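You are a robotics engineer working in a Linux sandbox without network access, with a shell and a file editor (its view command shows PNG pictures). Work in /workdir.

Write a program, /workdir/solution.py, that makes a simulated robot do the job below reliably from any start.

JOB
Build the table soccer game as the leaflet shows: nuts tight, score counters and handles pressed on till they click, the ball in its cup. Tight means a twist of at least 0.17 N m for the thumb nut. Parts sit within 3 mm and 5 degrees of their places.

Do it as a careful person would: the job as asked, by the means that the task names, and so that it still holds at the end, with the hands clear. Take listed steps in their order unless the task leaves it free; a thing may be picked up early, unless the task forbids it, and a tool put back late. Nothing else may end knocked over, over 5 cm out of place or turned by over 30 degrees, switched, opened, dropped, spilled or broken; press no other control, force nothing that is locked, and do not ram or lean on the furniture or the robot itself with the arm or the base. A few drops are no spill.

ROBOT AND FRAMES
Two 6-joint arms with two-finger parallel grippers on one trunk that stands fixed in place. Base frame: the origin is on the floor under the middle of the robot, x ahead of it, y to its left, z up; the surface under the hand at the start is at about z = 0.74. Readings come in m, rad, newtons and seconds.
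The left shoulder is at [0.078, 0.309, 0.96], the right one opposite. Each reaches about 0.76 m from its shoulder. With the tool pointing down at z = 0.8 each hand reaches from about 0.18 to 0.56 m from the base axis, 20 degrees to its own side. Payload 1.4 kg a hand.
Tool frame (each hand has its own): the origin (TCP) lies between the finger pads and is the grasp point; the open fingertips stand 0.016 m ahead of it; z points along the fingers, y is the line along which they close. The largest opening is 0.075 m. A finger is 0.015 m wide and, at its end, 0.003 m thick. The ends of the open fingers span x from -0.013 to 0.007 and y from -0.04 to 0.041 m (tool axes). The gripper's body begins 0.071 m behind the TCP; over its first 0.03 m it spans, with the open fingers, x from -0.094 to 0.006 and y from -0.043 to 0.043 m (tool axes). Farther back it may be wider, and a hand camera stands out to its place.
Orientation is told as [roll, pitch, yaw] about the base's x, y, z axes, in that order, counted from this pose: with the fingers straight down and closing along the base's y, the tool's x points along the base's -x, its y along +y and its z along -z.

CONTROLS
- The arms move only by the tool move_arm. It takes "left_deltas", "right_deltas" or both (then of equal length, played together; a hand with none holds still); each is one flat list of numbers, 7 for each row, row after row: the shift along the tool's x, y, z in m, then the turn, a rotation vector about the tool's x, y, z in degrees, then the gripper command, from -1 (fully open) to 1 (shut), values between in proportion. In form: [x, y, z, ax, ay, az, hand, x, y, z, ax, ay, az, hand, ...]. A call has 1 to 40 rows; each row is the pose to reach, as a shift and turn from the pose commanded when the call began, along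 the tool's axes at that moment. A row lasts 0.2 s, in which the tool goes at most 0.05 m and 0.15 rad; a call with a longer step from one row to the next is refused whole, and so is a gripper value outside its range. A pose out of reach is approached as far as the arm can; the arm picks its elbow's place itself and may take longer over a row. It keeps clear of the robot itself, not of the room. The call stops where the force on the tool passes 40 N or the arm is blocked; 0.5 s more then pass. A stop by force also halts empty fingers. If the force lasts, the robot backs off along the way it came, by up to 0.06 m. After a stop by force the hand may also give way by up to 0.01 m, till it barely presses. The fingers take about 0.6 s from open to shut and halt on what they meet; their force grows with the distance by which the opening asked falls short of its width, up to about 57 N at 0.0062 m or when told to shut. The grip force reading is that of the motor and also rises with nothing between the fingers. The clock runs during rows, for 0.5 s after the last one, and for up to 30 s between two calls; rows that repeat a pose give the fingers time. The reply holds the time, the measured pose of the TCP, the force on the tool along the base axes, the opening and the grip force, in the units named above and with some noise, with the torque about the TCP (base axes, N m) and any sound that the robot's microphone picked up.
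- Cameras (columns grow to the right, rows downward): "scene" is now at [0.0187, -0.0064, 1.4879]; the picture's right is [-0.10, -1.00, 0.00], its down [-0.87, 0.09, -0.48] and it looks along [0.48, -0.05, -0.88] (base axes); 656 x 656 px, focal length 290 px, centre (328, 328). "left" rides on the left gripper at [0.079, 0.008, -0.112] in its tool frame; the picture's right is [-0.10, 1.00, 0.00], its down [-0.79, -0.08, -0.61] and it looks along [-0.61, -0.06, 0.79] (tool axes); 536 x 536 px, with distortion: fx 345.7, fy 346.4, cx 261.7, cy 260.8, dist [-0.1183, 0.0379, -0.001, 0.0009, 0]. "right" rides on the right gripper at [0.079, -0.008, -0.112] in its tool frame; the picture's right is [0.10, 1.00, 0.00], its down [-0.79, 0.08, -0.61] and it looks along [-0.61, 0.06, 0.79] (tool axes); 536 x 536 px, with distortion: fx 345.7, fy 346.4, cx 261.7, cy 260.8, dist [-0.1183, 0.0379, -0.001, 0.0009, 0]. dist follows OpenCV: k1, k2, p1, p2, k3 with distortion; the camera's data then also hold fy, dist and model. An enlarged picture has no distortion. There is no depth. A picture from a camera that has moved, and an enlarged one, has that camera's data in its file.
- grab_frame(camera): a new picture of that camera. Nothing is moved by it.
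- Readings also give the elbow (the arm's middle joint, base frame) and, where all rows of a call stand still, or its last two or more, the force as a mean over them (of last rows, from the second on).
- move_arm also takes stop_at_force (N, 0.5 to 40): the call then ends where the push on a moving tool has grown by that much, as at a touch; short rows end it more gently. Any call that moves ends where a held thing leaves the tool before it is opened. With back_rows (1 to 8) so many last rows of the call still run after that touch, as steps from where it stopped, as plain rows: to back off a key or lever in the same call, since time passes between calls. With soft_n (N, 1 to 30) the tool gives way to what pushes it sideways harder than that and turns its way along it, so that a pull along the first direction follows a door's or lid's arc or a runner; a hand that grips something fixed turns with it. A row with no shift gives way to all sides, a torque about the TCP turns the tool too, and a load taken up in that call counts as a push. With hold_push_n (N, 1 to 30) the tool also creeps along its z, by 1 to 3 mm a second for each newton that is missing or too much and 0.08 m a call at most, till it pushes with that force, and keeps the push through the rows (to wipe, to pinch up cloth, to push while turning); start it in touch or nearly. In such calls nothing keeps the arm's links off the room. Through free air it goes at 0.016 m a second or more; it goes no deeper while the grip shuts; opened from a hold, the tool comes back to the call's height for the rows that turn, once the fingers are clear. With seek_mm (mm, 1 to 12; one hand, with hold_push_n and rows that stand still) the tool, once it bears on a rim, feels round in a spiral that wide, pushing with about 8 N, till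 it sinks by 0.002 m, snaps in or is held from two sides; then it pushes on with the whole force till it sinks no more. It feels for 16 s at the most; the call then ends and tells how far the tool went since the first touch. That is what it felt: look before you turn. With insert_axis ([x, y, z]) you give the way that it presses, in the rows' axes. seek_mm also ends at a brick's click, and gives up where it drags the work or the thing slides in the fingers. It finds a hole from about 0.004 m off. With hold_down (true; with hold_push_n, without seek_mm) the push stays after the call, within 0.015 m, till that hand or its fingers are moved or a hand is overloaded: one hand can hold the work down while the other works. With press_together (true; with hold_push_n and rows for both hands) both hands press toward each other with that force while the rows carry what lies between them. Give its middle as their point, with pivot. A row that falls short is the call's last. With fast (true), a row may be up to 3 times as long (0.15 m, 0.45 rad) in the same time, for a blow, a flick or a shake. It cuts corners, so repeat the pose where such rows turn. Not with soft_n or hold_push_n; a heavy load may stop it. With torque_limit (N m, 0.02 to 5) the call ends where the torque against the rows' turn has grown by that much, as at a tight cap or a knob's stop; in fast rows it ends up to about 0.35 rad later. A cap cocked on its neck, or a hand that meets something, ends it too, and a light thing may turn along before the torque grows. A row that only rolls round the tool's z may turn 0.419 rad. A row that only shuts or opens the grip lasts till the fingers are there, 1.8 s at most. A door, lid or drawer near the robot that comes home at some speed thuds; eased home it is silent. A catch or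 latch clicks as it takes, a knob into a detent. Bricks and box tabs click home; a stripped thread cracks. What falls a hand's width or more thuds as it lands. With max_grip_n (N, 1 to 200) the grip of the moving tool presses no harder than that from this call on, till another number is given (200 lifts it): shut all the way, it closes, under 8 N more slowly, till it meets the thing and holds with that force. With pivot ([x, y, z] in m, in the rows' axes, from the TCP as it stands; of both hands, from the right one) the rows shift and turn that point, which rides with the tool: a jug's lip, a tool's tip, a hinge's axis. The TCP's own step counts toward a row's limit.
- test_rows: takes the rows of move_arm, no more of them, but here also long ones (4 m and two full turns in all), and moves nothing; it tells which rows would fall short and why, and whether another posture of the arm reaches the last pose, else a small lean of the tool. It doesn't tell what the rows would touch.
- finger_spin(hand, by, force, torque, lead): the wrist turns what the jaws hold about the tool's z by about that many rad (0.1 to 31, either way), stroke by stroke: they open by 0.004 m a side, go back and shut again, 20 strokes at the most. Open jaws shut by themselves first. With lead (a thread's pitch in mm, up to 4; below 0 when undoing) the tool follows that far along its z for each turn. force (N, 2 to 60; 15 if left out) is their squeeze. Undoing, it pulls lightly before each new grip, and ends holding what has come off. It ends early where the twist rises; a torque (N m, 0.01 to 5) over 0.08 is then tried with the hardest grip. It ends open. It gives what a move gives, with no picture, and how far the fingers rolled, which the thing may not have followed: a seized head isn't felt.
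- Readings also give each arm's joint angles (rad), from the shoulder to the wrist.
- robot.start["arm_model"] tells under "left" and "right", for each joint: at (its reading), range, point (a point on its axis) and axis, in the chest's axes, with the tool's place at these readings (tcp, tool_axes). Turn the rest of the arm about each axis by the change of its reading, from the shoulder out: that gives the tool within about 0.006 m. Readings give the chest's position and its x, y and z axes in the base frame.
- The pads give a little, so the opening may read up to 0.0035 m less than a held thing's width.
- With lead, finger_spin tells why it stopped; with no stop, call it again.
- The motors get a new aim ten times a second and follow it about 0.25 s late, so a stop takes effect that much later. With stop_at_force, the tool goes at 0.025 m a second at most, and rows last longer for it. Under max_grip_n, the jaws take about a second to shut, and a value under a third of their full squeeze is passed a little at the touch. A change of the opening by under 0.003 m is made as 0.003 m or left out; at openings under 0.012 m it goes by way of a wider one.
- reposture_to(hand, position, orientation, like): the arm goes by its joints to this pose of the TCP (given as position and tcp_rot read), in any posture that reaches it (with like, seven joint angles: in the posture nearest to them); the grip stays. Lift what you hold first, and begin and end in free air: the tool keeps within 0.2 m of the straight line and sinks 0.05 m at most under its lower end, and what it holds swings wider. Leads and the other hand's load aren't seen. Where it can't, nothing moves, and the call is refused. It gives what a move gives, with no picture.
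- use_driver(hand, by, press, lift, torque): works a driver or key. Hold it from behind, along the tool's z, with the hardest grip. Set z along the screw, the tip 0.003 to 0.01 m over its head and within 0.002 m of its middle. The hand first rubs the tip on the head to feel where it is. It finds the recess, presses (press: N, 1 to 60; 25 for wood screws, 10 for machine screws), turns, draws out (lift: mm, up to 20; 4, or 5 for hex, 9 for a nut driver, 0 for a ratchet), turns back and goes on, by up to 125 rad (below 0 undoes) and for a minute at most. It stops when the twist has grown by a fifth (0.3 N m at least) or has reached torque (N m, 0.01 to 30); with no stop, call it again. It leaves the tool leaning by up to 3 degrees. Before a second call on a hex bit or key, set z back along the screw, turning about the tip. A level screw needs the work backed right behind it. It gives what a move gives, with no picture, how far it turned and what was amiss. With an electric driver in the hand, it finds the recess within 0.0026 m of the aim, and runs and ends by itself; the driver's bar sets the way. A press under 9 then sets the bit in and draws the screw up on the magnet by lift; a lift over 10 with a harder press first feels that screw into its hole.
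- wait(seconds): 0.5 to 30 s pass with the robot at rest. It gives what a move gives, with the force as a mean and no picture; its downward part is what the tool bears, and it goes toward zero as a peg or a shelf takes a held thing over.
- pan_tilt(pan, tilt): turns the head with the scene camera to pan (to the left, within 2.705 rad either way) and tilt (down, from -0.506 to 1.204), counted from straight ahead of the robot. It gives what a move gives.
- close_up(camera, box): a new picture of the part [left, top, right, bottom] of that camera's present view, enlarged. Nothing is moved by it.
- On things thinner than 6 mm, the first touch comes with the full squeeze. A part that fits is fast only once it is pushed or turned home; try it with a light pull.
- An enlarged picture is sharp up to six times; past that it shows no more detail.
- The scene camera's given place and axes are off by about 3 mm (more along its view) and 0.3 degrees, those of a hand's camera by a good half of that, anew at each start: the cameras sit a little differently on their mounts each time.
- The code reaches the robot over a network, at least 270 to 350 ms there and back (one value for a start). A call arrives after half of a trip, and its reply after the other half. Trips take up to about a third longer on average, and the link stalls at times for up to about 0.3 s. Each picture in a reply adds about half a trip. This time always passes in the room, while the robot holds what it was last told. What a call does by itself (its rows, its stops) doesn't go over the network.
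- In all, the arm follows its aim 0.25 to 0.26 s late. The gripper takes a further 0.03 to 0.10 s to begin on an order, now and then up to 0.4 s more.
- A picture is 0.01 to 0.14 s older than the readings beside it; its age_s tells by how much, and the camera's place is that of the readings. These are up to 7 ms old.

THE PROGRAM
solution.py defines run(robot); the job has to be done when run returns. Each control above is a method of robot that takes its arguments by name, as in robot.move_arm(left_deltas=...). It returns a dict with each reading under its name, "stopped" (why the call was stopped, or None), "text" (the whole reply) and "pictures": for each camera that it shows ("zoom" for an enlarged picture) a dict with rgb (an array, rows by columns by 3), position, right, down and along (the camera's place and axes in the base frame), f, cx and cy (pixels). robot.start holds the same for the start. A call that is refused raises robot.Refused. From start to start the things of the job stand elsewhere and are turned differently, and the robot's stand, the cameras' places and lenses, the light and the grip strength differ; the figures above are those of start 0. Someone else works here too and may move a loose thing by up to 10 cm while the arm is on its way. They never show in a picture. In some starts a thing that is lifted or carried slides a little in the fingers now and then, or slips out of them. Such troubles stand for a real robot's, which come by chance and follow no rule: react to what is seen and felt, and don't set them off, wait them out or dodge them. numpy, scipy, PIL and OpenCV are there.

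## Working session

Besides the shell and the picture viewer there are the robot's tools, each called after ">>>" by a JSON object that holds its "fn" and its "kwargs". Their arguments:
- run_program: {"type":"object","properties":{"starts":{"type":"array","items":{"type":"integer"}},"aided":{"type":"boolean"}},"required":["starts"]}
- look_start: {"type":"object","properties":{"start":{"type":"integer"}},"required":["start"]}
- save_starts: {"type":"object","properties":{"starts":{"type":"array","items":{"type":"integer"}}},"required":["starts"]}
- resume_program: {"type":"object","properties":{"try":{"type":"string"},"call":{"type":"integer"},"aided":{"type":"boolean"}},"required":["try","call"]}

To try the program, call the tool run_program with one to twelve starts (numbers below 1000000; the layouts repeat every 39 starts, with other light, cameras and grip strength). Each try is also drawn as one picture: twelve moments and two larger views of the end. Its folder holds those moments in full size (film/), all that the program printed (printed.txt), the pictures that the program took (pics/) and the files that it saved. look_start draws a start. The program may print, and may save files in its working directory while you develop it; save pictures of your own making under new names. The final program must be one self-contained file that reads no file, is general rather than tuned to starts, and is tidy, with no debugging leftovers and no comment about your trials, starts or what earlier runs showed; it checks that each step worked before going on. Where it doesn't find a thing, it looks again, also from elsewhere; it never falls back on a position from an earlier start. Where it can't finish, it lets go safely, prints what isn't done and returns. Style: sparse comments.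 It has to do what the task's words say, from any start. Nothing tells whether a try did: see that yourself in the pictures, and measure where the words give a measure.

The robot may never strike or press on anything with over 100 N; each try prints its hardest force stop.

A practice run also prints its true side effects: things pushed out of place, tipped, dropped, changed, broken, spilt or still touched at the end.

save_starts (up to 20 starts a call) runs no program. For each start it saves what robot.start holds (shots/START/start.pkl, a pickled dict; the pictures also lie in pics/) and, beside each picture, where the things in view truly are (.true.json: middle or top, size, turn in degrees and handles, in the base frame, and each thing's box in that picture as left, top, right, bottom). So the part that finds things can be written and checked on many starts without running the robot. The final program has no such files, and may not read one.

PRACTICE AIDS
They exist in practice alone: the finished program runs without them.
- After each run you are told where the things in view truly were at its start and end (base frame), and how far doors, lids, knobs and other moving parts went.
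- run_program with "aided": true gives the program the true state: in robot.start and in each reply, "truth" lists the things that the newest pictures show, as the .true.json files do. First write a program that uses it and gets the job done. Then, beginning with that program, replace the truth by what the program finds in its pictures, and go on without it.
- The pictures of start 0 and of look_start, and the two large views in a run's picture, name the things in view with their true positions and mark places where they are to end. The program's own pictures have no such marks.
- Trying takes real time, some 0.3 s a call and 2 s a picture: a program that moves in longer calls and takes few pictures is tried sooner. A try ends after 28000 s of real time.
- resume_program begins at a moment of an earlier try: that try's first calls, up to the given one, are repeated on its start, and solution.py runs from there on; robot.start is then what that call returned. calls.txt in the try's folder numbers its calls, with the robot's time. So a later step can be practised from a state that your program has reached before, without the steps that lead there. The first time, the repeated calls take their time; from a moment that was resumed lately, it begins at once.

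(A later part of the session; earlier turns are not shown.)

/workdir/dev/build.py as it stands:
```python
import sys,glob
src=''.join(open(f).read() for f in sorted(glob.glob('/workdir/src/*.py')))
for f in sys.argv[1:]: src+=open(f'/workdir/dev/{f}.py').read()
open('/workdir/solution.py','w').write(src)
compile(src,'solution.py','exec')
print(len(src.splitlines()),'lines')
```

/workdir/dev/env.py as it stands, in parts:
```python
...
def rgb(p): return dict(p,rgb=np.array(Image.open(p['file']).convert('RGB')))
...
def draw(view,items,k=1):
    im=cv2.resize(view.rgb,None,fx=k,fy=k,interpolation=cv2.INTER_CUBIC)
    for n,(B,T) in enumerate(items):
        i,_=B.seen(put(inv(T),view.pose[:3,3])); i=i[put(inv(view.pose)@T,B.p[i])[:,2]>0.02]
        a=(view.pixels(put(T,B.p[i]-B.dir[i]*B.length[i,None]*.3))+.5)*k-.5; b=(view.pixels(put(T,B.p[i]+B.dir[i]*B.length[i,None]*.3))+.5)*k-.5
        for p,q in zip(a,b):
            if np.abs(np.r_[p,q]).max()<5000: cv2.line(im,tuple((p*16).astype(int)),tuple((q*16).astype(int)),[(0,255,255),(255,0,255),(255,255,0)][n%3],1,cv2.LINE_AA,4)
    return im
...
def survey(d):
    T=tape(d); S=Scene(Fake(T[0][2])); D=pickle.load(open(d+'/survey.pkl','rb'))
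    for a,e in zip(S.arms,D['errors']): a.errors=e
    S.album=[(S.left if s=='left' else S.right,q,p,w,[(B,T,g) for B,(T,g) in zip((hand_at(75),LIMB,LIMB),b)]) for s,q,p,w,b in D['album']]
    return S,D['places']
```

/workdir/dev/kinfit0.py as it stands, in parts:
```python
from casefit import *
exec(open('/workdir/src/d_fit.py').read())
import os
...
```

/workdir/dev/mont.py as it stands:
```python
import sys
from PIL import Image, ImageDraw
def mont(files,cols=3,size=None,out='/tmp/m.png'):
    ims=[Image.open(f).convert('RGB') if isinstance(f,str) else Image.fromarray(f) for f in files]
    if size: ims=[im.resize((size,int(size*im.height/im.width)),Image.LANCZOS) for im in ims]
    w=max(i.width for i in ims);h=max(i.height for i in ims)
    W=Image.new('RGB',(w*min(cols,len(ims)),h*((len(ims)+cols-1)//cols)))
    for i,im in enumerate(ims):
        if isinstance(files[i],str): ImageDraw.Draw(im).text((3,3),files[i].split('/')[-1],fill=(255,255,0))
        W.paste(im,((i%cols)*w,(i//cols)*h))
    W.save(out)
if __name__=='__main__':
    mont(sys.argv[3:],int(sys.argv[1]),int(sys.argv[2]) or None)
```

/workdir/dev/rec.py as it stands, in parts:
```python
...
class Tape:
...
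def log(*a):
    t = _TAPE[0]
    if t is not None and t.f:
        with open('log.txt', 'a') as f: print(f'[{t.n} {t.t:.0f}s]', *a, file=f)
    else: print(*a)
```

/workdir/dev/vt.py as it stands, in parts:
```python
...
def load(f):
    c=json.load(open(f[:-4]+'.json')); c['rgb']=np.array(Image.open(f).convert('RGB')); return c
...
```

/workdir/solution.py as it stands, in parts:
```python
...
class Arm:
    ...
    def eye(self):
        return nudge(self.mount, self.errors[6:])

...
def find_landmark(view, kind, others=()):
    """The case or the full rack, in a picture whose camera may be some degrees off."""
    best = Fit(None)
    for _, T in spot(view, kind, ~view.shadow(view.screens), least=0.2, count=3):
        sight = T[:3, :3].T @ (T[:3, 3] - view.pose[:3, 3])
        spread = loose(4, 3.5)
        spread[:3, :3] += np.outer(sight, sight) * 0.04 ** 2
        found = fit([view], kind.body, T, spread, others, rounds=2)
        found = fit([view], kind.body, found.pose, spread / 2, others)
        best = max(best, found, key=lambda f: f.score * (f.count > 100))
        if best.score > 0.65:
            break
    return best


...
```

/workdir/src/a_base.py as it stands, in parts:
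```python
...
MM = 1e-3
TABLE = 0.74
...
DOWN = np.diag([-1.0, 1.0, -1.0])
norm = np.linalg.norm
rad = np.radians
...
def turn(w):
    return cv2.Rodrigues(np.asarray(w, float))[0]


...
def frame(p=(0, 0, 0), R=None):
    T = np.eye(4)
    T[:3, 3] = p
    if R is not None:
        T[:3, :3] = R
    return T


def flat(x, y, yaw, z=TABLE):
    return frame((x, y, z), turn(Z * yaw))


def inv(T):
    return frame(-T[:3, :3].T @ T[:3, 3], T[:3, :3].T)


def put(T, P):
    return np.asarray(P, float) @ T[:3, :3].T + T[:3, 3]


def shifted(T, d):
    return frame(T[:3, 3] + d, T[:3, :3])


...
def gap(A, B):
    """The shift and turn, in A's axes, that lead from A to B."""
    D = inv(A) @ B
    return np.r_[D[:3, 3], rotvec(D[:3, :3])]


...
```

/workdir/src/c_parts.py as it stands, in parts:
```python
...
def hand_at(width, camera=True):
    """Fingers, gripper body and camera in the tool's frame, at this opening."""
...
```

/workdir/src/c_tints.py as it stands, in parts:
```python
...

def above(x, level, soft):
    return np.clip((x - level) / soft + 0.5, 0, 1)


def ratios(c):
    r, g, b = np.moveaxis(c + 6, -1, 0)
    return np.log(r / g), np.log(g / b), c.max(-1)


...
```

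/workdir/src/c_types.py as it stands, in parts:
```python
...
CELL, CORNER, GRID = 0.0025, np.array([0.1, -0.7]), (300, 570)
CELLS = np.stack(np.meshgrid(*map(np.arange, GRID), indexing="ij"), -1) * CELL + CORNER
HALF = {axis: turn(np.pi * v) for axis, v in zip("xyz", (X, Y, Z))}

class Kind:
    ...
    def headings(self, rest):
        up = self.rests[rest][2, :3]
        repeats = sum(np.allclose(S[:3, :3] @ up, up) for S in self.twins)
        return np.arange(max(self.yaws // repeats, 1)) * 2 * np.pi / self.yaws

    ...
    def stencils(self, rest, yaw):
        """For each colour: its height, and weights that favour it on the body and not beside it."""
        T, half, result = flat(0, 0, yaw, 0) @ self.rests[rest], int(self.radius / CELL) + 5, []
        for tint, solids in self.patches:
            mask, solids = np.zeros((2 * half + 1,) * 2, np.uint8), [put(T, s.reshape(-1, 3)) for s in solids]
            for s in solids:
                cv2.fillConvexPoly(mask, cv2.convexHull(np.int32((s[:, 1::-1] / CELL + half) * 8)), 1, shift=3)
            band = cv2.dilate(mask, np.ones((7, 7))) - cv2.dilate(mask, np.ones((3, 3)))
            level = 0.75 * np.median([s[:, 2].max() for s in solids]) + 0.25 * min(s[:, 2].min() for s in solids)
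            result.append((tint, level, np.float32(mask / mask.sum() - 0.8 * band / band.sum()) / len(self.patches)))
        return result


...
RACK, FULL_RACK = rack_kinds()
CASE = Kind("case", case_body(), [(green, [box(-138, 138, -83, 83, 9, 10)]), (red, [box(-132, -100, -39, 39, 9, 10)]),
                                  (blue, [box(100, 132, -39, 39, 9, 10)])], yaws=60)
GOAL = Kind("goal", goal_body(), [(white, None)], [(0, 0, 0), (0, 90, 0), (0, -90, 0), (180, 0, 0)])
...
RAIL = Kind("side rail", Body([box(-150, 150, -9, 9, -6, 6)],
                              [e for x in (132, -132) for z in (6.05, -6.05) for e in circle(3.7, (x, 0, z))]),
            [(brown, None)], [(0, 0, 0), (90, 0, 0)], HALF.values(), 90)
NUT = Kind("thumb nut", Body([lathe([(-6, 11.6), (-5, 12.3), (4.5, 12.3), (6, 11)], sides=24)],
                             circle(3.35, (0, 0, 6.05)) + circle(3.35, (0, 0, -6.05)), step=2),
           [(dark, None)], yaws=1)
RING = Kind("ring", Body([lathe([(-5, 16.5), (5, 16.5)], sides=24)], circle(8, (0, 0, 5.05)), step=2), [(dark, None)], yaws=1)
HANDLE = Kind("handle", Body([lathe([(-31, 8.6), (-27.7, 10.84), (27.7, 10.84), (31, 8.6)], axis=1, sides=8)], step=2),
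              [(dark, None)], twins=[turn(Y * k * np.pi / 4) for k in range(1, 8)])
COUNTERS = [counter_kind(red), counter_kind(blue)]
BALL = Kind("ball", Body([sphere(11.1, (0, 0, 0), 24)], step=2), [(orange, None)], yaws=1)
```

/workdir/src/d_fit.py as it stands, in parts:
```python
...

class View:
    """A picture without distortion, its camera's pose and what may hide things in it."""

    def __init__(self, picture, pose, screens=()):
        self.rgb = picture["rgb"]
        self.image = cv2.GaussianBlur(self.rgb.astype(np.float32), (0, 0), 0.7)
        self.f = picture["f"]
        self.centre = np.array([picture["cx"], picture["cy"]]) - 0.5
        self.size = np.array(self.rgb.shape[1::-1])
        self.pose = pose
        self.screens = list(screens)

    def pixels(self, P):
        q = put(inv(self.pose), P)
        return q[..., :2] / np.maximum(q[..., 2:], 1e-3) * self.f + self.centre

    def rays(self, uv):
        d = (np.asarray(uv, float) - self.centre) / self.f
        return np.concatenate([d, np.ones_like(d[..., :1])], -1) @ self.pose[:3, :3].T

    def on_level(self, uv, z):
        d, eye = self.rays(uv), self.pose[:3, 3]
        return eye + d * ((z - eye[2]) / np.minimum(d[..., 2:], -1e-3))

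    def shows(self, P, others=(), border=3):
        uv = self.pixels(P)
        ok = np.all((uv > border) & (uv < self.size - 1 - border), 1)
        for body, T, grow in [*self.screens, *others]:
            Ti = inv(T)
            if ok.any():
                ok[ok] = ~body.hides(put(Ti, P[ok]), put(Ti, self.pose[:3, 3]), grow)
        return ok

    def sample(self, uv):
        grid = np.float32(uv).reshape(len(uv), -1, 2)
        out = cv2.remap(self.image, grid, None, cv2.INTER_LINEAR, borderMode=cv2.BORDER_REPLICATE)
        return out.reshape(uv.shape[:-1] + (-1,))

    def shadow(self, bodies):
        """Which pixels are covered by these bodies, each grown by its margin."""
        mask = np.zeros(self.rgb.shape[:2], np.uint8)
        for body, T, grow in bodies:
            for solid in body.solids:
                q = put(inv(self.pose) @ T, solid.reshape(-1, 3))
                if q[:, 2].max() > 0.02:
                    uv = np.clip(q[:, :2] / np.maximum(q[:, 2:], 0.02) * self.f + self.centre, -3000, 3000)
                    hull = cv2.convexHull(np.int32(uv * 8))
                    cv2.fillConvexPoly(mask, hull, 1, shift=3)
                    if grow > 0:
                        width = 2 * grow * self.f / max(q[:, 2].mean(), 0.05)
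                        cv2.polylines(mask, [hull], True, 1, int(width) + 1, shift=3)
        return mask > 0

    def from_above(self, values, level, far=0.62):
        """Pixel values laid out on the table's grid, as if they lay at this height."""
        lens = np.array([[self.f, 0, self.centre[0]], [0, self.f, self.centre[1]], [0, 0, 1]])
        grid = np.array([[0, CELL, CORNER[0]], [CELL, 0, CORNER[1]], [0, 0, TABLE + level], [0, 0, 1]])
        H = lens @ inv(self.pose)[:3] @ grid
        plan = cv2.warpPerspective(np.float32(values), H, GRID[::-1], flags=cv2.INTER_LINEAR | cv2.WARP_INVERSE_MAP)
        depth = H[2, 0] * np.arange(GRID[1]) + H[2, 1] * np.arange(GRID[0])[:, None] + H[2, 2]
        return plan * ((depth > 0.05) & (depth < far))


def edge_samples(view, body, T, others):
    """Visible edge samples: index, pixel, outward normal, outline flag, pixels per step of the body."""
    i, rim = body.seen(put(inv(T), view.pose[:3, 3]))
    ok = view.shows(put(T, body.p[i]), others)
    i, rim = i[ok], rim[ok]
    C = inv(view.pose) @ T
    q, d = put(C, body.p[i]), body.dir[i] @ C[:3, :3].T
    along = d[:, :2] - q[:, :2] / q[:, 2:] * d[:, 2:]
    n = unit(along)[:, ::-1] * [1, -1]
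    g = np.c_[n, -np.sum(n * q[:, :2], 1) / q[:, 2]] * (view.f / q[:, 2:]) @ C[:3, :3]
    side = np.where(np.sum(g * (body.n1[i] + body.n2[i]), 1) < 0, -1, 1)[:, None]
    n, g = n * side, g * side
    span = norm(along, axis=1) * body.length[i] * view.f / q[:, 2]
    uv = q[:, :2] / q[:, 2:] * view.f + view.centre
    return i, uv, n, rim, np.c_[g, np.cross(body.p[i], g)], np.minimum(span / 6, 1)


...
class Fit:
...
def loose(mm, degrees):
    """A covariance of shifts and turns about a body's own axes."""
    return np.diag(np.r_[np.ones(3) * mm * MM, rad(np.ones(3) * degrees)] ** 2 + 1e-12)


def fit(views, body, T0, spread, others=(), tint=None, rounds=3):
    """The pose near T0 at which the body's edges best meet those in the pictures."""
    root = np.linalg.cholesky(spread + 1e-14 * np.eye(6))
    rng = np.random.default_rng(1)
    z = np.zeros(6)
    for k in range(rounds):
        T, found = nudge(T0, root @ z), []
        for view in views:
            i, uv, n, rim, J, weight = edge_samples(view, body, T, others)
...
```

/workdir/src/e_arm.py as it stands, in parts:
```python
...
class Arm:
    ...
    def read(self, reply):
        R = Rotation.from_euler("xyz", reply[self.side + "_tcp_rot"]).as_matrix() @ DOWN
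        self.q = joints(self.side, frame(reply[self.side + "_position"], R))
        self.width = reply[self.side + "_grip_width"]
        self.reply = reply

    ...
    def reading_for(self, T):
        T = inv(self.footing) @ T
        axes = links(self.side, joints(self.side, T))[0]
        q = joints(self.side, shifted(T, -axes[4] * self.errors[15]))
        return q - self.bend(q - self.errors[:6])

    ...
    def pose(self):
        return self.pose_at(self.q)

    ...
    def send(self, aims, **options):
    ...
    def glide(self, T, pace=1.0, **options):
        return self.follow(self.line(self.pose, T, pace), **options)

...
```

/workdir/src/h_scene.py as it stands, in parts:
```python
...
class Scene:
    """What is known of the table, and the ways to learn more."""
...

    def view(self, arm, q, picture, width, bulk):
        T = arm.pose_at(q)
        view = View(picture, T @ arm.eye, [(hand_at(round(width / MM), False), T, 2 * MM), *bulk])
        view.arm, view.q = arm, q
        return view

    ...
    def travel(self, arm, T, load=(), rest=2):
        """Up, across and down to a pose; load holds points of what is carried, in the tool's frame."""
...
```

View /tmp/m.png

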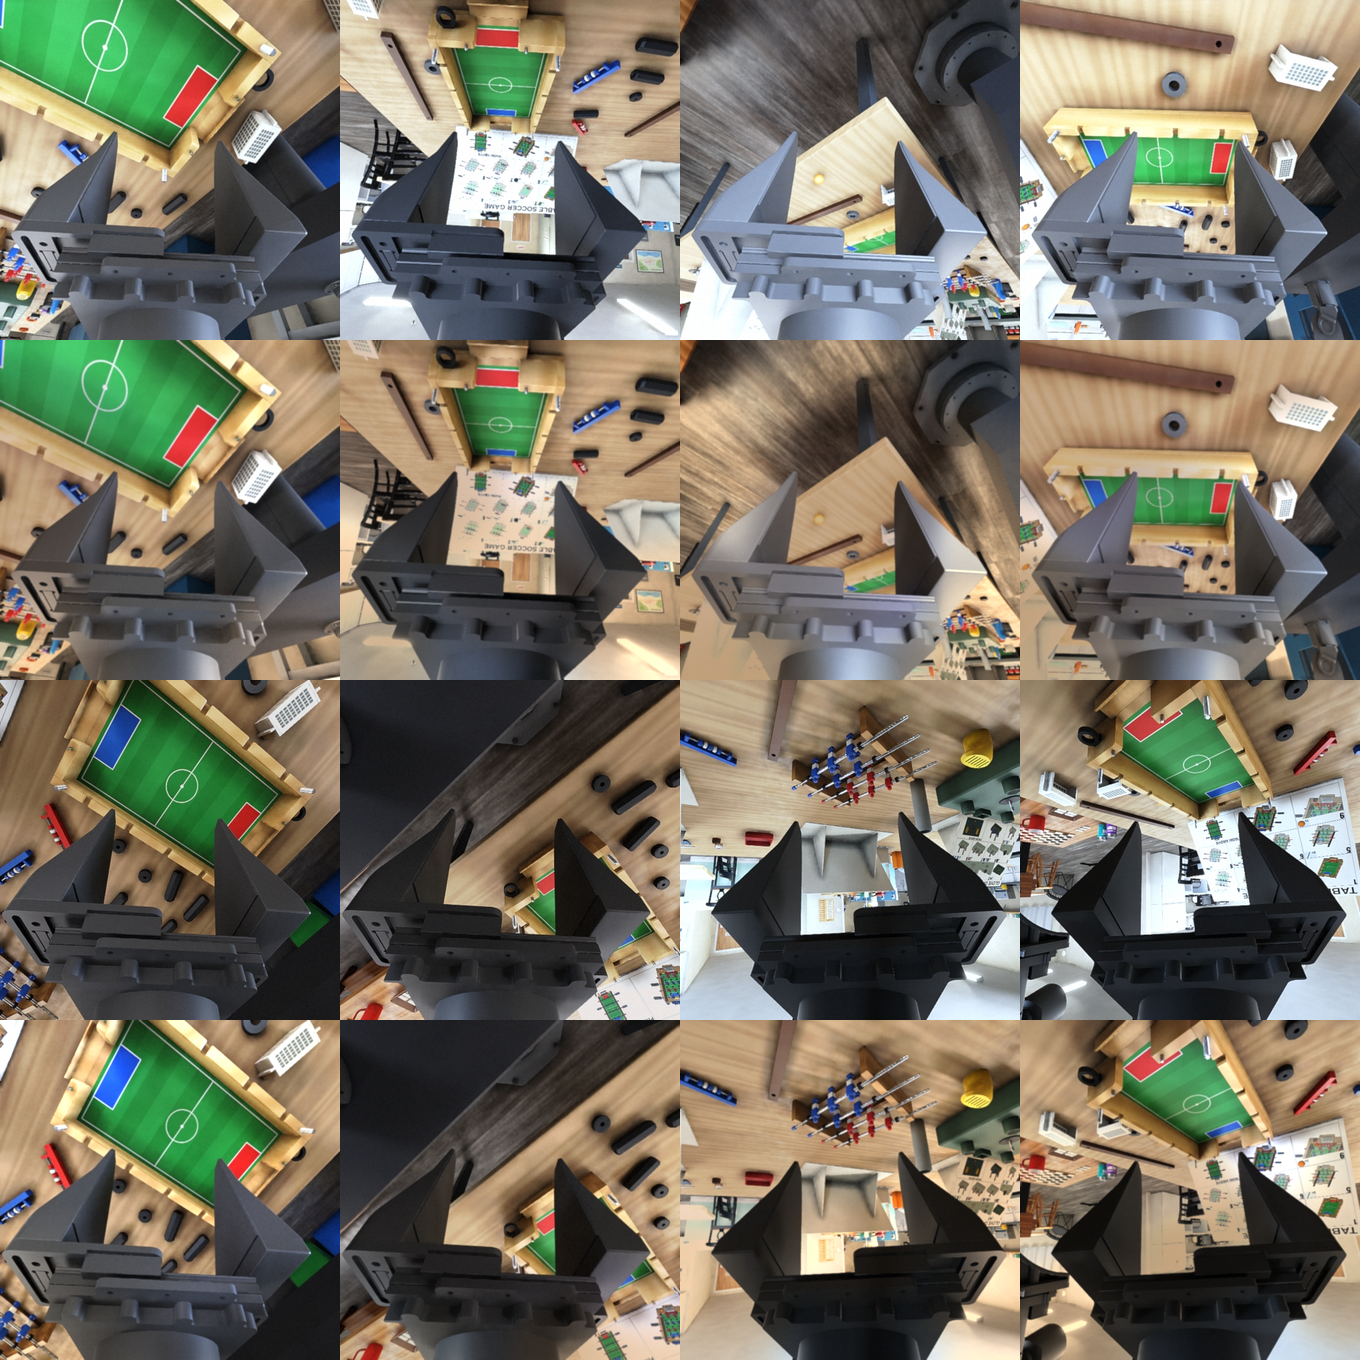

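```bash
cd /workdir && python3 - <<'E'
import re
p='src/d_fit.py'; s=open(p).read()
a=s.index('class View:'); b=s.index('    def pixels(self, P):')
s=s[:a]+'''class View:
    """A picture without distortion, its camera's pose and what hides things in it.

    Its colours are scaled so that the table, seen between the known things, has one shade all over.
    """

    def __init__(self, picture, pose, screens=(), known=()):
        self.f = picture["f"]
        self.centre = np.array([picture["cx"], picture["cy"]]) - 0.5
        self.size = np.array(picture["rgb"].shape[1::-1])
        self.pose = pose
        self.screens = [(body, inv(pose) @ T, grow) for body, T, grow in screens]
        self.open = ~self.shadow(screens)
        image = cv2.GaussianBlur(picture["rgb"].astype(np.float32), (0, 0), 0.7)
        small, free = (cv2.resize(np.float32(a), None, fx=1 / 8, fy=1 / 8, interpolation=cv2.INTER_AREA)
                       for a in (image, self.open & ~self.shadow(known)))
        likely = weight = (wood(small) * (free > 0.99))[..., None]
        blur = min(0.005 * self.f / max(pose[2, 3] - TABLE, 0.1), 25)
        for _ in range(3):
            ground = cv2.GaussianBlur(small * weight, (0, 0), blur) + 0.005 * WOOD
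            ground /= cv2.GaussianBlur(weight, (0, 0), blur)[..., None] + 0.005
            weight = likely * np.exp(-np.sum((np.log((small + 6) / (ground + 6)) / 0.2) ** 2, 2, keepdims=True))
        self.image = np.uint8(np.clip(image * cv2.resize(WOOD / ground, tuple(self.size)) + 0.5, 0, 255))
        self.gain = cv2.resize(np.float32(WOOD / ground), (8, 8))

'''+s[b:]
s=s.replace('''        for body, T, grow in [*self.screens, *others]:
            Ti = inv(T)
''','''        for body, T, grow in [*((body, self.pose @ T, grow) for body, T, grow in self.screens), *others]:
            Ti = inv(T)
''')
s=s.replace("return out.reshape(uv.shape[:-1] + (-1,))","return np.float32(out).reshape(uv.shape[:-1] + (-1,))")
s=s.replace("mask = np.zeros(self.rgb.shape[:2], np.uint8)","mask = np.zeros(self.size[::-1], np.uint8)")
open(p,'w').write(s)
p='src/c_tints.py'; s=open(p).read()
s=s.replace("r, g, b = np.moveaxis(c + 6, -1, 0)\n    return np.log(r / g), np.log(g / b), c.max(-1)","r, g, b = np.moveaxis(np.float32(c) + 6, -1, 0)\n    return np.log(r / g), np.log(g / b), np.maximum(np.maximum(r, g), b) - 6")
s=s.replace("def above(","WOOD = np.float32([170, 141, 109])\n\n\ndef above(",1)
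s+='''

def wood(c):
    rg, gb, light = ratios(c)
    hue = above(-np.abs(rg - 0.17), -0.2, 0.05) * above(-np.abs(gb - 0.24), -0.23, 0.05) * above(gb - rg, -0.06, 0.04)
    return hue * above(light, 85, 20)
'''
open(p,'w').write(s)
p='src/h_scene.py'; s=open(p).read()
s=s.replace("[(hand_at(round(width / MM), False), T, 2 * MM), *bulk])","[(hand_at(round(width / MM), False), T, 2 * MM), *bulk], known)").replace("width, bulk):","width, bulk, known=()):")
open(p,'w').write(s)
p='dev/env.py'; s=open(p).read()
s=s.replace("cv2.resize(view.rgb,","cv2.resize(view.image,")
open(p,'w').write(s)
E
cd dev && ls /tmp/det*.pkl; cat > t.py <<'E'
from env import *
stat={}
for k in (0,3,6,10,13,15,16,26):
    if not os.path.exists(f'/tmp/det{k}.pkl'): continue
    S,P=survey(f'/workdir/runs/013_start{k}'); fixed=[(CASE.body,flat(*P[0]),.003),(FULL_RACK.body,flat(*P[1]),.003)]
    F=pickle.load(open(f'/tmp/det{k}.pkl','rb')); V=[S.view(*s,fixed) for s in S.album]
    for K,n in ((GOAL,2),(RAIL,2),(HANDLE,4),(NUT,4),(RING,1),(BALL,1),(COUNTERS[0],1),(COUNTERS[1],1)):
        got=[]
        for f in sorted([f for f in F if f[0]==K.name and .2<f[-1][0,3]<.72],key=lambda f:-f[3]*f[5]):
            if len(got)<n and all(norm(f[-1][:2,3]-g[:2,3])>(.2 if K is RAIL else .03) for g in got): got.append(f[-1])
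        for T in got:
            for v in V:
                if norm(v.pose[:3,3]-T[:3,3])>.5: continue
                m=v.shadow([(K.body,T,0)])&v.open&~v.shadow(fixed); m=cv2.erode(np.uint8(m),np.ones((5,5)))>0
                if m.sum()>40: stat.setdefault(K.name,[]).append(np.median(ratios(v.image[m]),1))
for n,s in stat.items(): print(f'{n:20s}',len(s),np.percentile(s,[2,10,50,90,98],axis=0).T.ravel())
E
OMP_NUM_THREADS=1 python3 t.py | sed 's/  */ /g'
```

```text
/tmp/det0.pkl
/tmp/det10.pkl
/tmp/det13.pkl
/tmp/det15.pkl
/tmp/det16.pkl
/tmp/det26.pkl
/tmp/det3.pkl
/tmp/det6.pkl
goal 120 [ -0.03 -0.01 0.03 0.1 0.15 -0.07 -0.02 0.05 0.13 0.21 87.04 144.35 183. 227.35 255. ]
side rail 98 [ 0.19 0.22 0.31 0.39 0.43 0.13 0.14 0.19 0.28 0.33 63.34 76. 104.5 130.6 157.78]
handle 207 [ -0.03 0. 0.04 0.13 0.2 -0.11 -0.08 0. 0.09 0.25 19. 25. 48. 76. 114.7 ]
thumb nut 178 [ -0.05 -0.02 0.03 0.12 0.18 -0.12 -0.09 -0.02 0.06 0.2 33. 39. 52. 83.3 121.9 ]
ring 58 [ -0.06 -0.03 0.04 0.13 0.18 -0.11 -0.08 -0.02 0.14 0.24 58.57 71.8 96.5 129.9 169.2 ]
ball 40 [ 0.06 0.27 0.42 0.57 0.61 0.79 0.87 1.02 1.45 1.53 151.58 161.3 189.5 224.05 252.44]
red score counter 55 [ 0.2 0.3 1.03 1.37 1.49 -0.02 0.04 0.12 0.25 0.27 86.04 109.3 158. 186.6 219.2 ]
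blue score counter 69 [ -0.68 -0.52 -0.26 -0.08 0.08 -0.78 -0.7 -0.49 -0.23 -0.07 84.72 102.4 146. 183.4 203.2 ]
```

```bash
cd /workdir && cat > src/c_tints.py <<'E'
# ---------------------------------------------------------------- colours, each from 0 to 1

WOOD = np.float32([170, 141, 109])


def above(x, level, soft):
    return np.clip((x - level) / soft + 0.5, 0, 1)


def below(x, level, soft):
    return above(level, x, soft)


def ratios(c):
    r, g, b = np.moveaxis(np.float32(c) + 6, -1, 0)
    return np.log(r / g), np.log(g / b), np.maximum(np.maximum(r, g), b) - 6


def green(c):
    rg, gb, light = ratios(c)
    return below(rg, -0.2, 0.1) * above(gb, 0.1, 0.1) * above(light, 35, 10)


def red(c):
    rg, gb, light = ratios(c)
    return above(rg, 0.65, 0.2) * above(rg - 2 * gb, 0.2, 0.2) * above(light, 55, 20)


def blue(c):
    rg, gb, light = ratios(c)
    return below(rg + gb, -0.4, 0.2) * below(gb, -0.2, 0.1) * above(light, 45, 20)


def dark(c):
    rg, gb, light = ratios(c)
    grey = below(np.abs(rg + gb), 0.3, 0.15) * below(np.abs(rg), 0.2, 0.1)
    return np.maximum(grey * below(light, 120, 30), below(light, 40, 16) * below(np.abs(rg), 0.3, 0.1))


def white(c):
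    rg, gb, light = ratios(c)
    return above(light, 115, 40) * below(np.abs(rg + gb), 0.26, 0.12) * below(np.abs(rg), 0.17, 0.08)


def brown(c):
    rg, gb, light = ratios(c)
    return above(rg - gb, 0.03, 0.07) * above(rg, 0.18, 0.08) * below(rg, 0.7, 0.2) * below(light, 148, 24)


def orange(c):
    rg, gb, light = ratios(c)
    return above(gb, 0.65, 0.25) * above(rg, 0.2, 0.1) * above(light, 120, 40)


def wood(c):
    rg, gb, light = ratios(c)
    hue = below(np.abs(rg - 0.17), 0.2, 0.05) * below(np.abs(gb - 0.24), 0.23, 0.05) * above(gb - rg, -0.06, 0.04)
    return hue * above(light, 85, 20)


def bare(c):
    rg, gb, light = ratios(c)
    return below(np.abs(rg - 0.2), 0.1, 0.04) * below(np.abs(gb - 0.28), 0.15, 0.06) * above(light, 115, 30)


E
python3 - <<'E'
p='/workdir/src/d_fit.py'; s=open(p).read()
a=s.index('    def from_above('); b=s.index('def edge_samples')
s=s[:a]+'''    def from_above(self, values, level):
        """Pixel values laid out on the table's grid, as if they lay at this height."""
        lens = np.array([[self.f, 0, self.centre[0]], [0, self.f, self.centre[1]], [0, 0, 1]])
        grid = np.array([[0, CELL, CORNER[0]], [CELL, 0, CORNER[1]], [0, 0, TABLE + level], [0, 0, 1]])
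        H = lens @ inv(self.pose)[:3] @ grid
        return cv2.warpPerspective(np.float32(values), H, GRID[::-1], flags=cv2.INTER_LINEAR | cv2.WARP_INVERSE_MAP)

    def sharpness(self, P):
        """How well points on the table show: about 1 from straight above at 0.3 m, 0 if behind or far."""
        d = np.float32(P - self.pose[:3, 3])
        far = norm(d, axis=-1)
        return (d @ self.pose[:3, 2] > 0.03) * (d[..., 2] / far) ** 2 * (0.3 / np.maximum(far, 0.2)) ** 2 * (far < 0.65)


'''+s[b:]
s=s.replace("        self.gain = cv2.resize(np.float32(WOOD / ground), (8, 8))\n","")
open(p,'w').write(s)
p='/workdir/src/c_types.py'; s=open(p).read()
s=s.replace('HALF = {','GROUND = np.dstack([CELLS, np.full(GRID, TABLE)])\nHALF = {')
s=s.replace("result.append((tint, level, np","result.append((tint, round(level / 0.005) * 0.005, np")
open(p,'w').write(s)
E
cat > src/g_find.py <<'E'
# ---------------------------------------------------------------- finding things by colour

class Chart:
    """The table from above: what some views agree on, apart from what known things cover in them."""

    def __init__(self, views, known=()):
        self.views, self.known = views, known
        self.free = [view.open & ~view.shadow(known) for view in views]
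        self.layers = {}

    def layer(self, tint, level):
        """The share of each cell that has this colour at this height, and how well the cell was seen."""
        if (tint, level) not in self.layers:
            total, seen = np.zeros((2, *GRID), np.float32)
            for view, free in zip(self.views, self.free):
                weight = view.sharpness(GROUND[::5, ::5] + [2 * CELL, 2 * CELL, 0])
                weight = cv2.resize(np.float32(weight), GRID[::-1])
                total += weight * view.from_above(tint(view.image) * free, level)
                seen += weight * view.from_above(free, level)
            self.layers[tint, level] = total / (seen + 0.02), seen
        return self.layers[tint, level]

    def spot(self, kind, rests=None, least=0.4, count=6):
        """Rough poses, the best first, at which a kind's colours show."""
        found = []
        for rest in range(len(kind.rests)) if rests is None else rests:
            plans = [self.layer(tint, level)[0] for tint, level, _ in kind.stencils(rest, 0.0)]
            at = np.argwhere(sum(plans) > 0.5)
            if len(at) < 12:
                continue
            low, high = np.maximum(at.min(0) - 20, 0), at.max(0) + 20
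            plans = [plan[low[0]:high[0], low[1]:high[1]] for plan in plans]
            yaws = kind.headings(rest)
            scores = np.array([sum(cv2.filter2D(plan, -1, stencil, borderType=cv2.BORDER_CONSTANT)
                                   for plan, (*_, stencil) in zip(plans, kind.stencils(rest, yaw))) for yaw in yaws])
            best = scores.max(0)
            for i, j in np.argwhere((best > least) & (best == cv2.dilate(best, np.ones((13, 13))))):
                pose = flat(*CELLS[low[0] + i, low[1] + j], yaws[scores[:, i, j].argmax()]) @ kind.rests[rest]
                found.append((best[i, j], pose))
        return sorted(found, key=lambda f: -f[0])[:count]

    def clearest(self, kind, T, count=3):
        P = put(T, kind.body.p[::7])
        worth = []
        for view, free in zip(self.views, self.free):
            u, v = np.int32(np.clip(view.pixels(P), -1, view.size)).T + 1
            worth.append(np.mean(np.pad(free, 1)[v, u] * view.sharpness(P)))
        return [i for i in np.argsort(worth)[::-1][:count] if worth[i] > 0.15 * max(worth)]

    def examine(self, kind, T):
        """The fitted pose, and from 0 to 1 how well edges and colour bear it out."""
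        chosen = self.clearest(kind, T)
        found = fit([self.views[i] for i in chosen], kind.body, T, resting(T, 4, 6 * (kind.yaws > 1)), self.known, kind.tint)
        both = either = 1e-6
        for i in chosen:
            view = self.views[i]
            near = view.shadow([(kind.body, found.pose, 5 * MM)]) & self.free[i]
            own, tinted = view.shadow([(kind.body, found.pose, 0)])[near], kind.patches[0][0](view.image[near])
            both, either = both + own @ tinted, either + np.maximum(own, tinted).sum()
        return found, both / either


def find_landmark(view, kind, others=()):
    """The case or the full rack, in a picture whose camera may be some degrees off."""
    best = Fit(None)
    for _, T in Chart([view]).spot(kind, least=0.2, count=3):
        sight = T[:3, :3].T @ (T[:3, 3] - view.pose[:3, 3])
        spread = loose(4, 3.5)
        spread[:3, :3] += np.outer(sight, sight) * 0.04 ** 2
        found = fit([view], kind.body, T, spread, others, rounds=2)
        found = fit([view], kind.body, found.pose, spread / 2, others)
        best = max(best, found, key=lambda f: f.score * (f.count > 100))
        if best.score > 0.65:
            break
    return best


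E
python3 - <<'E'
p='/workdir/src/d_fit.py'; s=open(p).read()
s=s.replace('def fit(views,','''def resting(T, mm, degrees, height=1.5, tilt=0.6):
    """The covariance of a body at T that may have slid and spun on the table."""
    R = np.kron(np.eye(2), T[:3, :3])
    return R.T @ loose([mm, mm, height], [tilt, tilt, degrees]) @ R


def fit(views,''')
open(p,'w').write(s)
E
cd dev && cat > det.py <<'E'
from env import *
KINDS=[GOAL,RAIL,HANDLE,NUT,RING,BALL,*COUNTERS]
def up(m,k=1.2): return cv2.resize(np.ascontiguousarray(np.uint8(np.clip(m,0,255))[::-1,::-1]),None,fx=k,fy=k)
ims=[]
for k in sys.argv[1:]:
    S,P=survey(f'/workdir/runs/013_start{k}'); fixed=[(CASE.body,flat(*P[0]),.003),(FULL_RACK.body,flat(*P[1]),.003)]; t0=time.time()
    C=Chart([S.view(*s,fixed) for s in S.album],fixed); print('start',k)
    for K in KINDS:
        out=[]
        for s,T in C.spot(K,rests=[1] if K in COUNTERS else [0],least=.25,count=9):
            f,o=C.examine(K,T); out.append(f'{T[0,3]*100:.0f},{T[1,3]*100:.0f}:{s*100:.0f}/{f.score*100:.0f}/{o*100:.0f}')
        print(K.name[:5],' '.join(out))
    print(round(time.time()-t0))
    im=np.zeros(GRID+(3,))
    for (t,l),(m,_) in C.layers.items():
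        if t is not dark or l==min(l for tt,l in C.layers if tt is dark): im+=m[...,None]*{dark:(0,255,255),white:(255,255,255),brown:(200,0,200),orange:(255,200,0),red:(255,0,0),blue:(0,80,255)}[t]
    im+=C.layer(bare,0)[0][...,None]*[70,70,0]; ims.append(up(im))
mont(ims,2)
E
OMP_NUM_THREADS=1 python3 det.py 0 3 6 10 13 15 16 26
```

```text
start 0
goal 36,-51:87/57/80 29,-9:85/66/85 75,-30:41/7/47 78,-30:38/10/62 76,5:28/5/20
side  49,-6:69/69/82 49,-41:66/54/91 36,-59:34/19/42 32,-59:32/21/45 42,-59:31/25/41 24,26:30/7/50 24,24:30/11/47 24,10:29/8/41 24,19:29/9/51
handl 34,5:76/74/79 38,2:72/60/80 50,2:69/77/75 46,5:65/60/70 52,-60:59/17/48 30,-64:55/10/54 11,-12:54/0/67 11,29:50/0/56 11,11:49/11/50
thumb 29,19:71/76/71 50,-36:71/30/65 38,4:68/23/60 34,3:67/19/63 54,21:67/84/76 38,1:67/18/64 34,6:65/19/59 46,19:64/73/73 50,1:63/22/61
ring 50,-36:69/73/83 38,3:57/13/55 38,1:57/10/59 34,4:56/11/50 50,1:54/11/53 34,6:54/11/52 46,4:54/11/52 51,-60:53/7/49 46,6:51/12/49
ball 62,-37:71/36/56 46,54:54/30/54
red s 63,2:70/71/75
blue  34,16:80/71/76 35,57:44/8/44 19,68:43/22/50
8
start 3
goal 55,-45:84/59/92 74,-25:61/51/78 83,-27:51/19/65 83,1:49/6/48 83,7:46/9/39 83,-10:35/13/47 78,70:32/13/23 77,-62:31/7/17
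side  55,33:77/61/81 50,-38:61/65/80
handl 53,7:79/94/86 39,15:77/99/89 45,13:73/99/90 29,-67:63/32/63 18,-67:62/38/68 46,4:62/68/86 11,39:61/10/64 11,-48:60/5/62 27,-69:59/9/60
thumb 56,22:77/93/83 55,-27:75/29/70 40,16:71/43/73 60,15:70/93/79 54,9:70/37/66 39,3:69/88/84 46,15:69/29/64 53,5:67/30/68 39,13:67/35/66
ring 55,-27:75/75/92 54,8:62/19/55 53,5:61/19/61 45,5:60/14/64 40,16:60/20/64 46,14:58/16/58 46,2:58/9/53 12,-49:57/3/62 39,13:57/18/55
ball 64,-26:71/58/70 53,63:51/19/53 52,65:48/13/45 56,-62:36/8/34
red s 64,20:64/45/38
blue  43,67:49/11/57 66,6:42/64/58 66,8:40/28/46
8
start 6
goal 46,-40:86/55/84 40,-51:80/50/76 24,69:77/20/82 19,68:63/19/78 83,-41:62/19/75 18,65:58/11/71 45,69:50/7/54 83,-26:49/5/66 82,-32:49/21/67
side  52,16:71/68/78 62,-52:64/78/76 16,-56:29/13/31 16,-63:28/27/56 22,-61:28/3/45 11,-60:27/6/47 16,-69:26/23/65 11,-66:26/8/60 11,-55:25/3/40
handl 36,-8:73/82/87 49,1:73/81/87 43,-9:70/67/81 38,1:64/99/82 29,-66:61/15/73 18,-62:57/12/38 38,66:56/27/65 11,-26:55/13/63 35,64:55/23/62
thumb 52,-41:76/30/68 48,-8:73/75/84 55,-10:72/85/90 40,8:72/71/76 31,-10:71/80/86 36,-9:70/38/72 50,3:69/37/67 43,-11:68/25/65 36,-6:67/37/68
ring 52,-41:80/76/93 43,-10:64/14/65 42,-8:62/17/62 36,-9:62/18/61 50,2:60/15/57 50,-1:59/15/60 36,-6:59/12/59 28,-64:58/8/65 29,-68:57/2/73
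ball 59,-39:75/59/70 47,52:39/15/48 47,49:38/16/45
red s 64,-7:74/74/74
blue  70,4:66/63/64 38,52:42/10/47
8
start 10
goal 52,-5:83/55/76 44,-35:76/67/83 22,68:63/16/67 83,-33:62/30/80 83,-5:54/21/79 83,-23:53/8/70 83,-17:52/10/72 63,58:50/9/47 79,-33:50/15/40
side  53,25:78/78/84 60,-47:61/91/89 25,-53:26/10/40 25,-48:26/8/34
handl 58,1:83/81/90 44,12:75/99/87 34,5:72/78/78 42,4:70/83/90 29,-68:56/0/71 22,62:55/7/66 11,-18:55/0/64 84,-67:53/14/54 11,40:53/0/63
thumb 53,20:79/88/81 33,14:78/90/79 64,-5:77/79/85 52,-35:73/41/72 44,14:71/44/72 58,3:70/45/71 58,-1:70/42/79 72,7:69/83/77 33,7:67/40/65
ring 52,-35:72/83/93 58,-1:67/23/74 58,2:65/24/61 44,14:62/17/56 33,6:59/19/60 64,-5:57/30/59 42,3:57/15/54 42,6:56/15/50 44,11:56/14/57
ball 40,-41:58/77/70 46,56:32/11/34
red s 41,-5:66/64/53
blue  56,7:51/68/71 33,57:40/9/48
7
start 13
goal 28,-6:83/56/83 43,-34:73/33/73 82,-11:53/10/72 83,-21:52/4/47 82,-4:50/11/66 78,-20:48/12/56 74,-3:47/9/38 72,17:45/3/34 81,19:43/0/36
side  72,28:51/79/77 70,27:51/59/64 54,-39:50/75/86
handl 31,3:75/59/79 30,11:74/74/79 44,10:73/89/85 49,11:70/86/87 11,-50:64/8/61 11,41:60/31/66 11,35:57/0/63 64,70:57/5/56 20,-69:55/2/65
thumb 37,13:77/87/81 68,-1:74/63/72 42,-1:71/76/85 44,11:70/38/68 48,5:69/63/81 31,13:68/37/71 49,13:68/36/70 30,4:67/31/70 44,8:66/37/66
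ring 30,4:63/17/65 31,1:60/14/59 50,-31:59/38/62 11,42:58/7/61 11,-51:58/1/57 44,9:58/21/51 44,11:57/19/58 49,13:57/15/59 68,-1:57/29/58
ball 31,-35:62/50/63 46,59:56/9/49
red s 56,15:73/62/69
blue  56,2:69/58/59 36,63:45/13/51
7
start 15
goal 50,-50:81/60/67 51,-55:81/50/70 82,-32:51/12/66 83,-4:50/9/73 82,4:50/11/68 83,-22:49/12/73 82,-24:49/17/67 73,-31:48/10/42 74,-23:44/15/49
side  47,-43:70/75/91 49,22:63/73/85 50,-60:37/16/36 44,-59:35/23/45 48,-59:35/17/36 36,-59:31/11/46 32,-59:30/13/49 62,-60:28/12/33 24,-55:26/6/50
handl 42,12:69/63/79 50,1:67/65/80 45,2:65/96/87 32,-64:61/1/61 34,-0:60/72/65 54,-59:59/22/47 12,-53:55/4/59 33,66:55/30/68 35,66:55/31/67
thumb 37,34:83/92/84 30,16:72/63/75 42,14:68/31/61 46,4:67/34/64 51,-36:67/44/67 33,-65:66/1/64 35,1:64/34/62 31,6:64/85/71 51,3:63/35/65
ring 51,-36:70/81/85 42,13:59/15/52 51,2:56/12/51 43,10:56/14/55 45,4:55/16/58 50,-0:55/11/56 45,1:53/15/53 37,34:53/27/50 35,1:53/17/53
ball 42,-34:59/58/57 46,54:52/27/49
red s 62,11:66/69/76
blue  37,58:51/15/53 55,12:51/42/64
7
start 16
goal 35,-26:77/49/82 31,-10:75/57/90 82,19:54/21/73 23,69:53/10/41 83,11:48/9/68 83,-4:48/7/70 82,-3:47/16/71 74,7:43/11/40 63,71:42/3/26
side  59,35:70/84/91 58,-28:54/71/89
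handl 62,15:80/97/89 30,10:77/91/86 47,20:76/99/88 40,17:76/95/86 13,-58:60/39/58 42,-69:57/8/59 11,-45:55/6/68 11,50:54/4/70 32,-67:54/20/60
thumb 37,29:80/91/83 32,35:79/91/83 35,18:77/83/83 51,-21:74/34/67 31,12:73/38/74 54,23:72/91/83 30,9:72/41/67 40,15:70/33/64 41,18:70/34/66
ring 62,70:75/29/73 51,-22:66/68/88 31,12:63/17/64 30,9:62/22/57 63,14:62/17/61 43,-68:61/6/62 62,17:61/14/56 41,18:60/16/56 40,15:60/21/57
ball 45,68:56/12/54
red s 72,17:77/63/73
blue  50,12:68/68/76 36,72:45/10/47 36,70:42/9/39
5
start 26
goal 27,-40:79/57/78 54,-39:79/60/79 68,-19:57/23/53 52,71:50/7/61 67,15:50/22/58 67,13:50/20/57 68,17:48/8/51 83,-21:37/12/32 83,-5:37/9/52
side  44,-53:77/82/86 43,18:74/70/91 25,-52:32/42/60 18,-52:31/12/34 18,-57:31/17/48 19,-46:28/11/25 11,-50:25/3/23
handl 25,-1:79/98/89 30,3:77/95/87 40,4:75/79/85 47,1:69/81/88 34,-69:65/4/66 36,-62:61/24/68 36,-67:59/27/66 32,68:59/27/71 21,62:58/26/67
thumb 36,14:82/93/86 27,11:81/93/89 42,11:78/71/82 62,11:75/90/86 44,-38:71/46/66 40,2:70/26/73 31,1:68/42/74 30,5:68/41/67 41,5:67/38/68
ring 44,-38:76/84/77 40,2:62/20/68 47,3:62/20/60 31,2:61/16/59 46,-0:61/18/61 41,5:59/20/64 30,4:58/19/57 42,11:58/30/52 43,-68:57/9/65
ball 40,-35:70/92/81 44,52:56/22/60 82,10:44/41/39 82,19:29/36/23
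red s 60,2:71/77/77
blue  52,2:65/76/67 34,56:47/14/52
5
```

View /tmp/m.png

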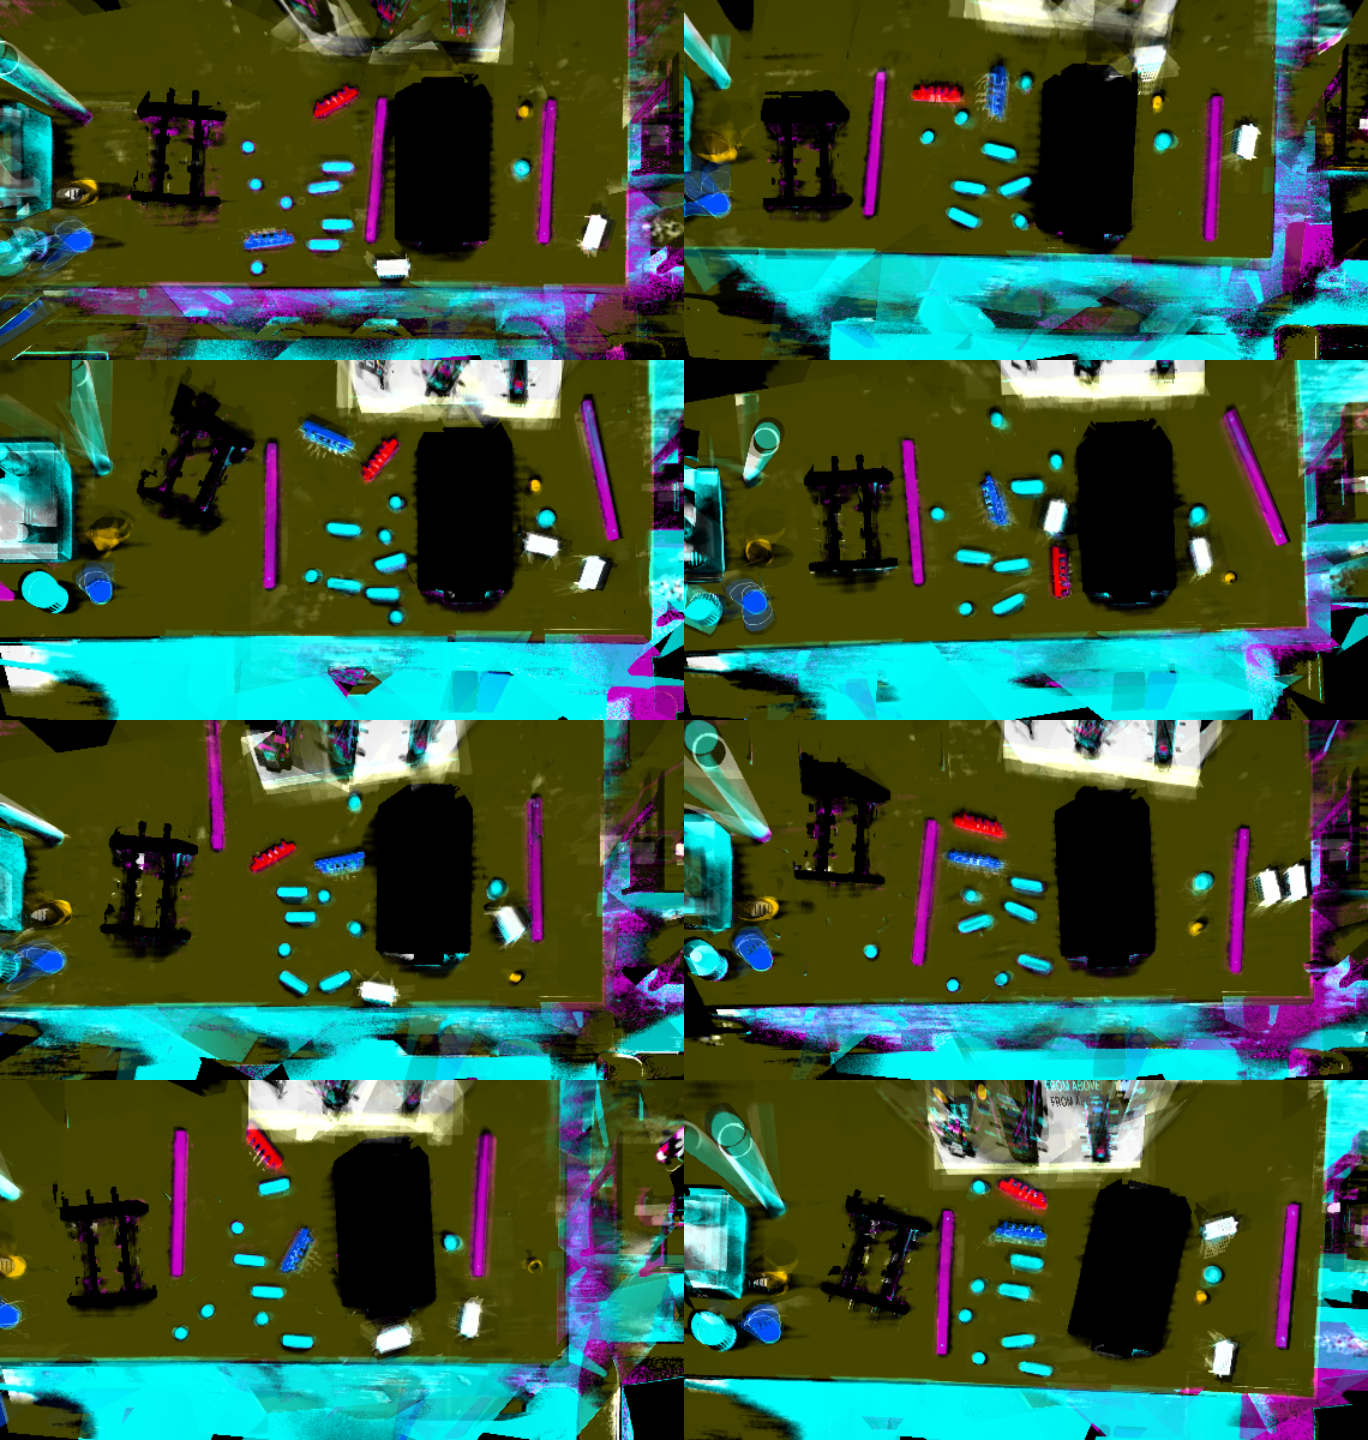

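```bash
cd /workdir
cat > dev/x4.py <<'E'
def run(robot):
    robot = Tape(robot)
    S = Scene(robot); L, R = S.arms
    rng = np.random.default_rng(0); rec = []
    for k in range(9):
        T = frame((rng.uniform(.25, .48), rng.uniform(-.3, -.1), .87), turn(Z * rng.uniform(-1, 1.5)) @ DOWN)
        S.travel(R, shifted(T, [rng.normal() * .002, rng.normal() * .002, .02]))
        R.glide(T, pace=.3)
        goal = R.reading_for(T); out = []
        for i in range(5):
            e = goal - R.q; rec.append((k, i, e, R.aim - R.q, R.q)); out.append(norm(gap(T, R.pose)[:3]) * 1000)
            ahead = R.aim - R.q
            lag = np.where(e > 0, *R.friction)
            aim = goal + np.where(ahead / lag > 0.6, ahead, 0.8 * lag)
            aim = np.where(np.abs(e) > rad(0.03), aim, R.aim)
            R.send([(aim + R.aim) / 2, aim])
        rec.append((k, 5, goal - R.q, R.aim - R.q, R.q)); out.append(norm(gap(T, R.pose)[:3]) * 1000)
        R.glide(shifted(T, -Z * .006), pace=.1); out += list(gap(shifted(T, -Z * .006), R.pose)[:3] * 1000)
        R.glide(shifted(T, -Z * .02), pace=.1); out += list(gap(shifted(T, -Z * .02), R.pose)[:3] * 1000)
        log(np.array(out))
    pickle.dump(rec, open('rec.pkl', 'wb'))
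E
python3 dev/build.py rec x4
```

```text
1174 lines
```

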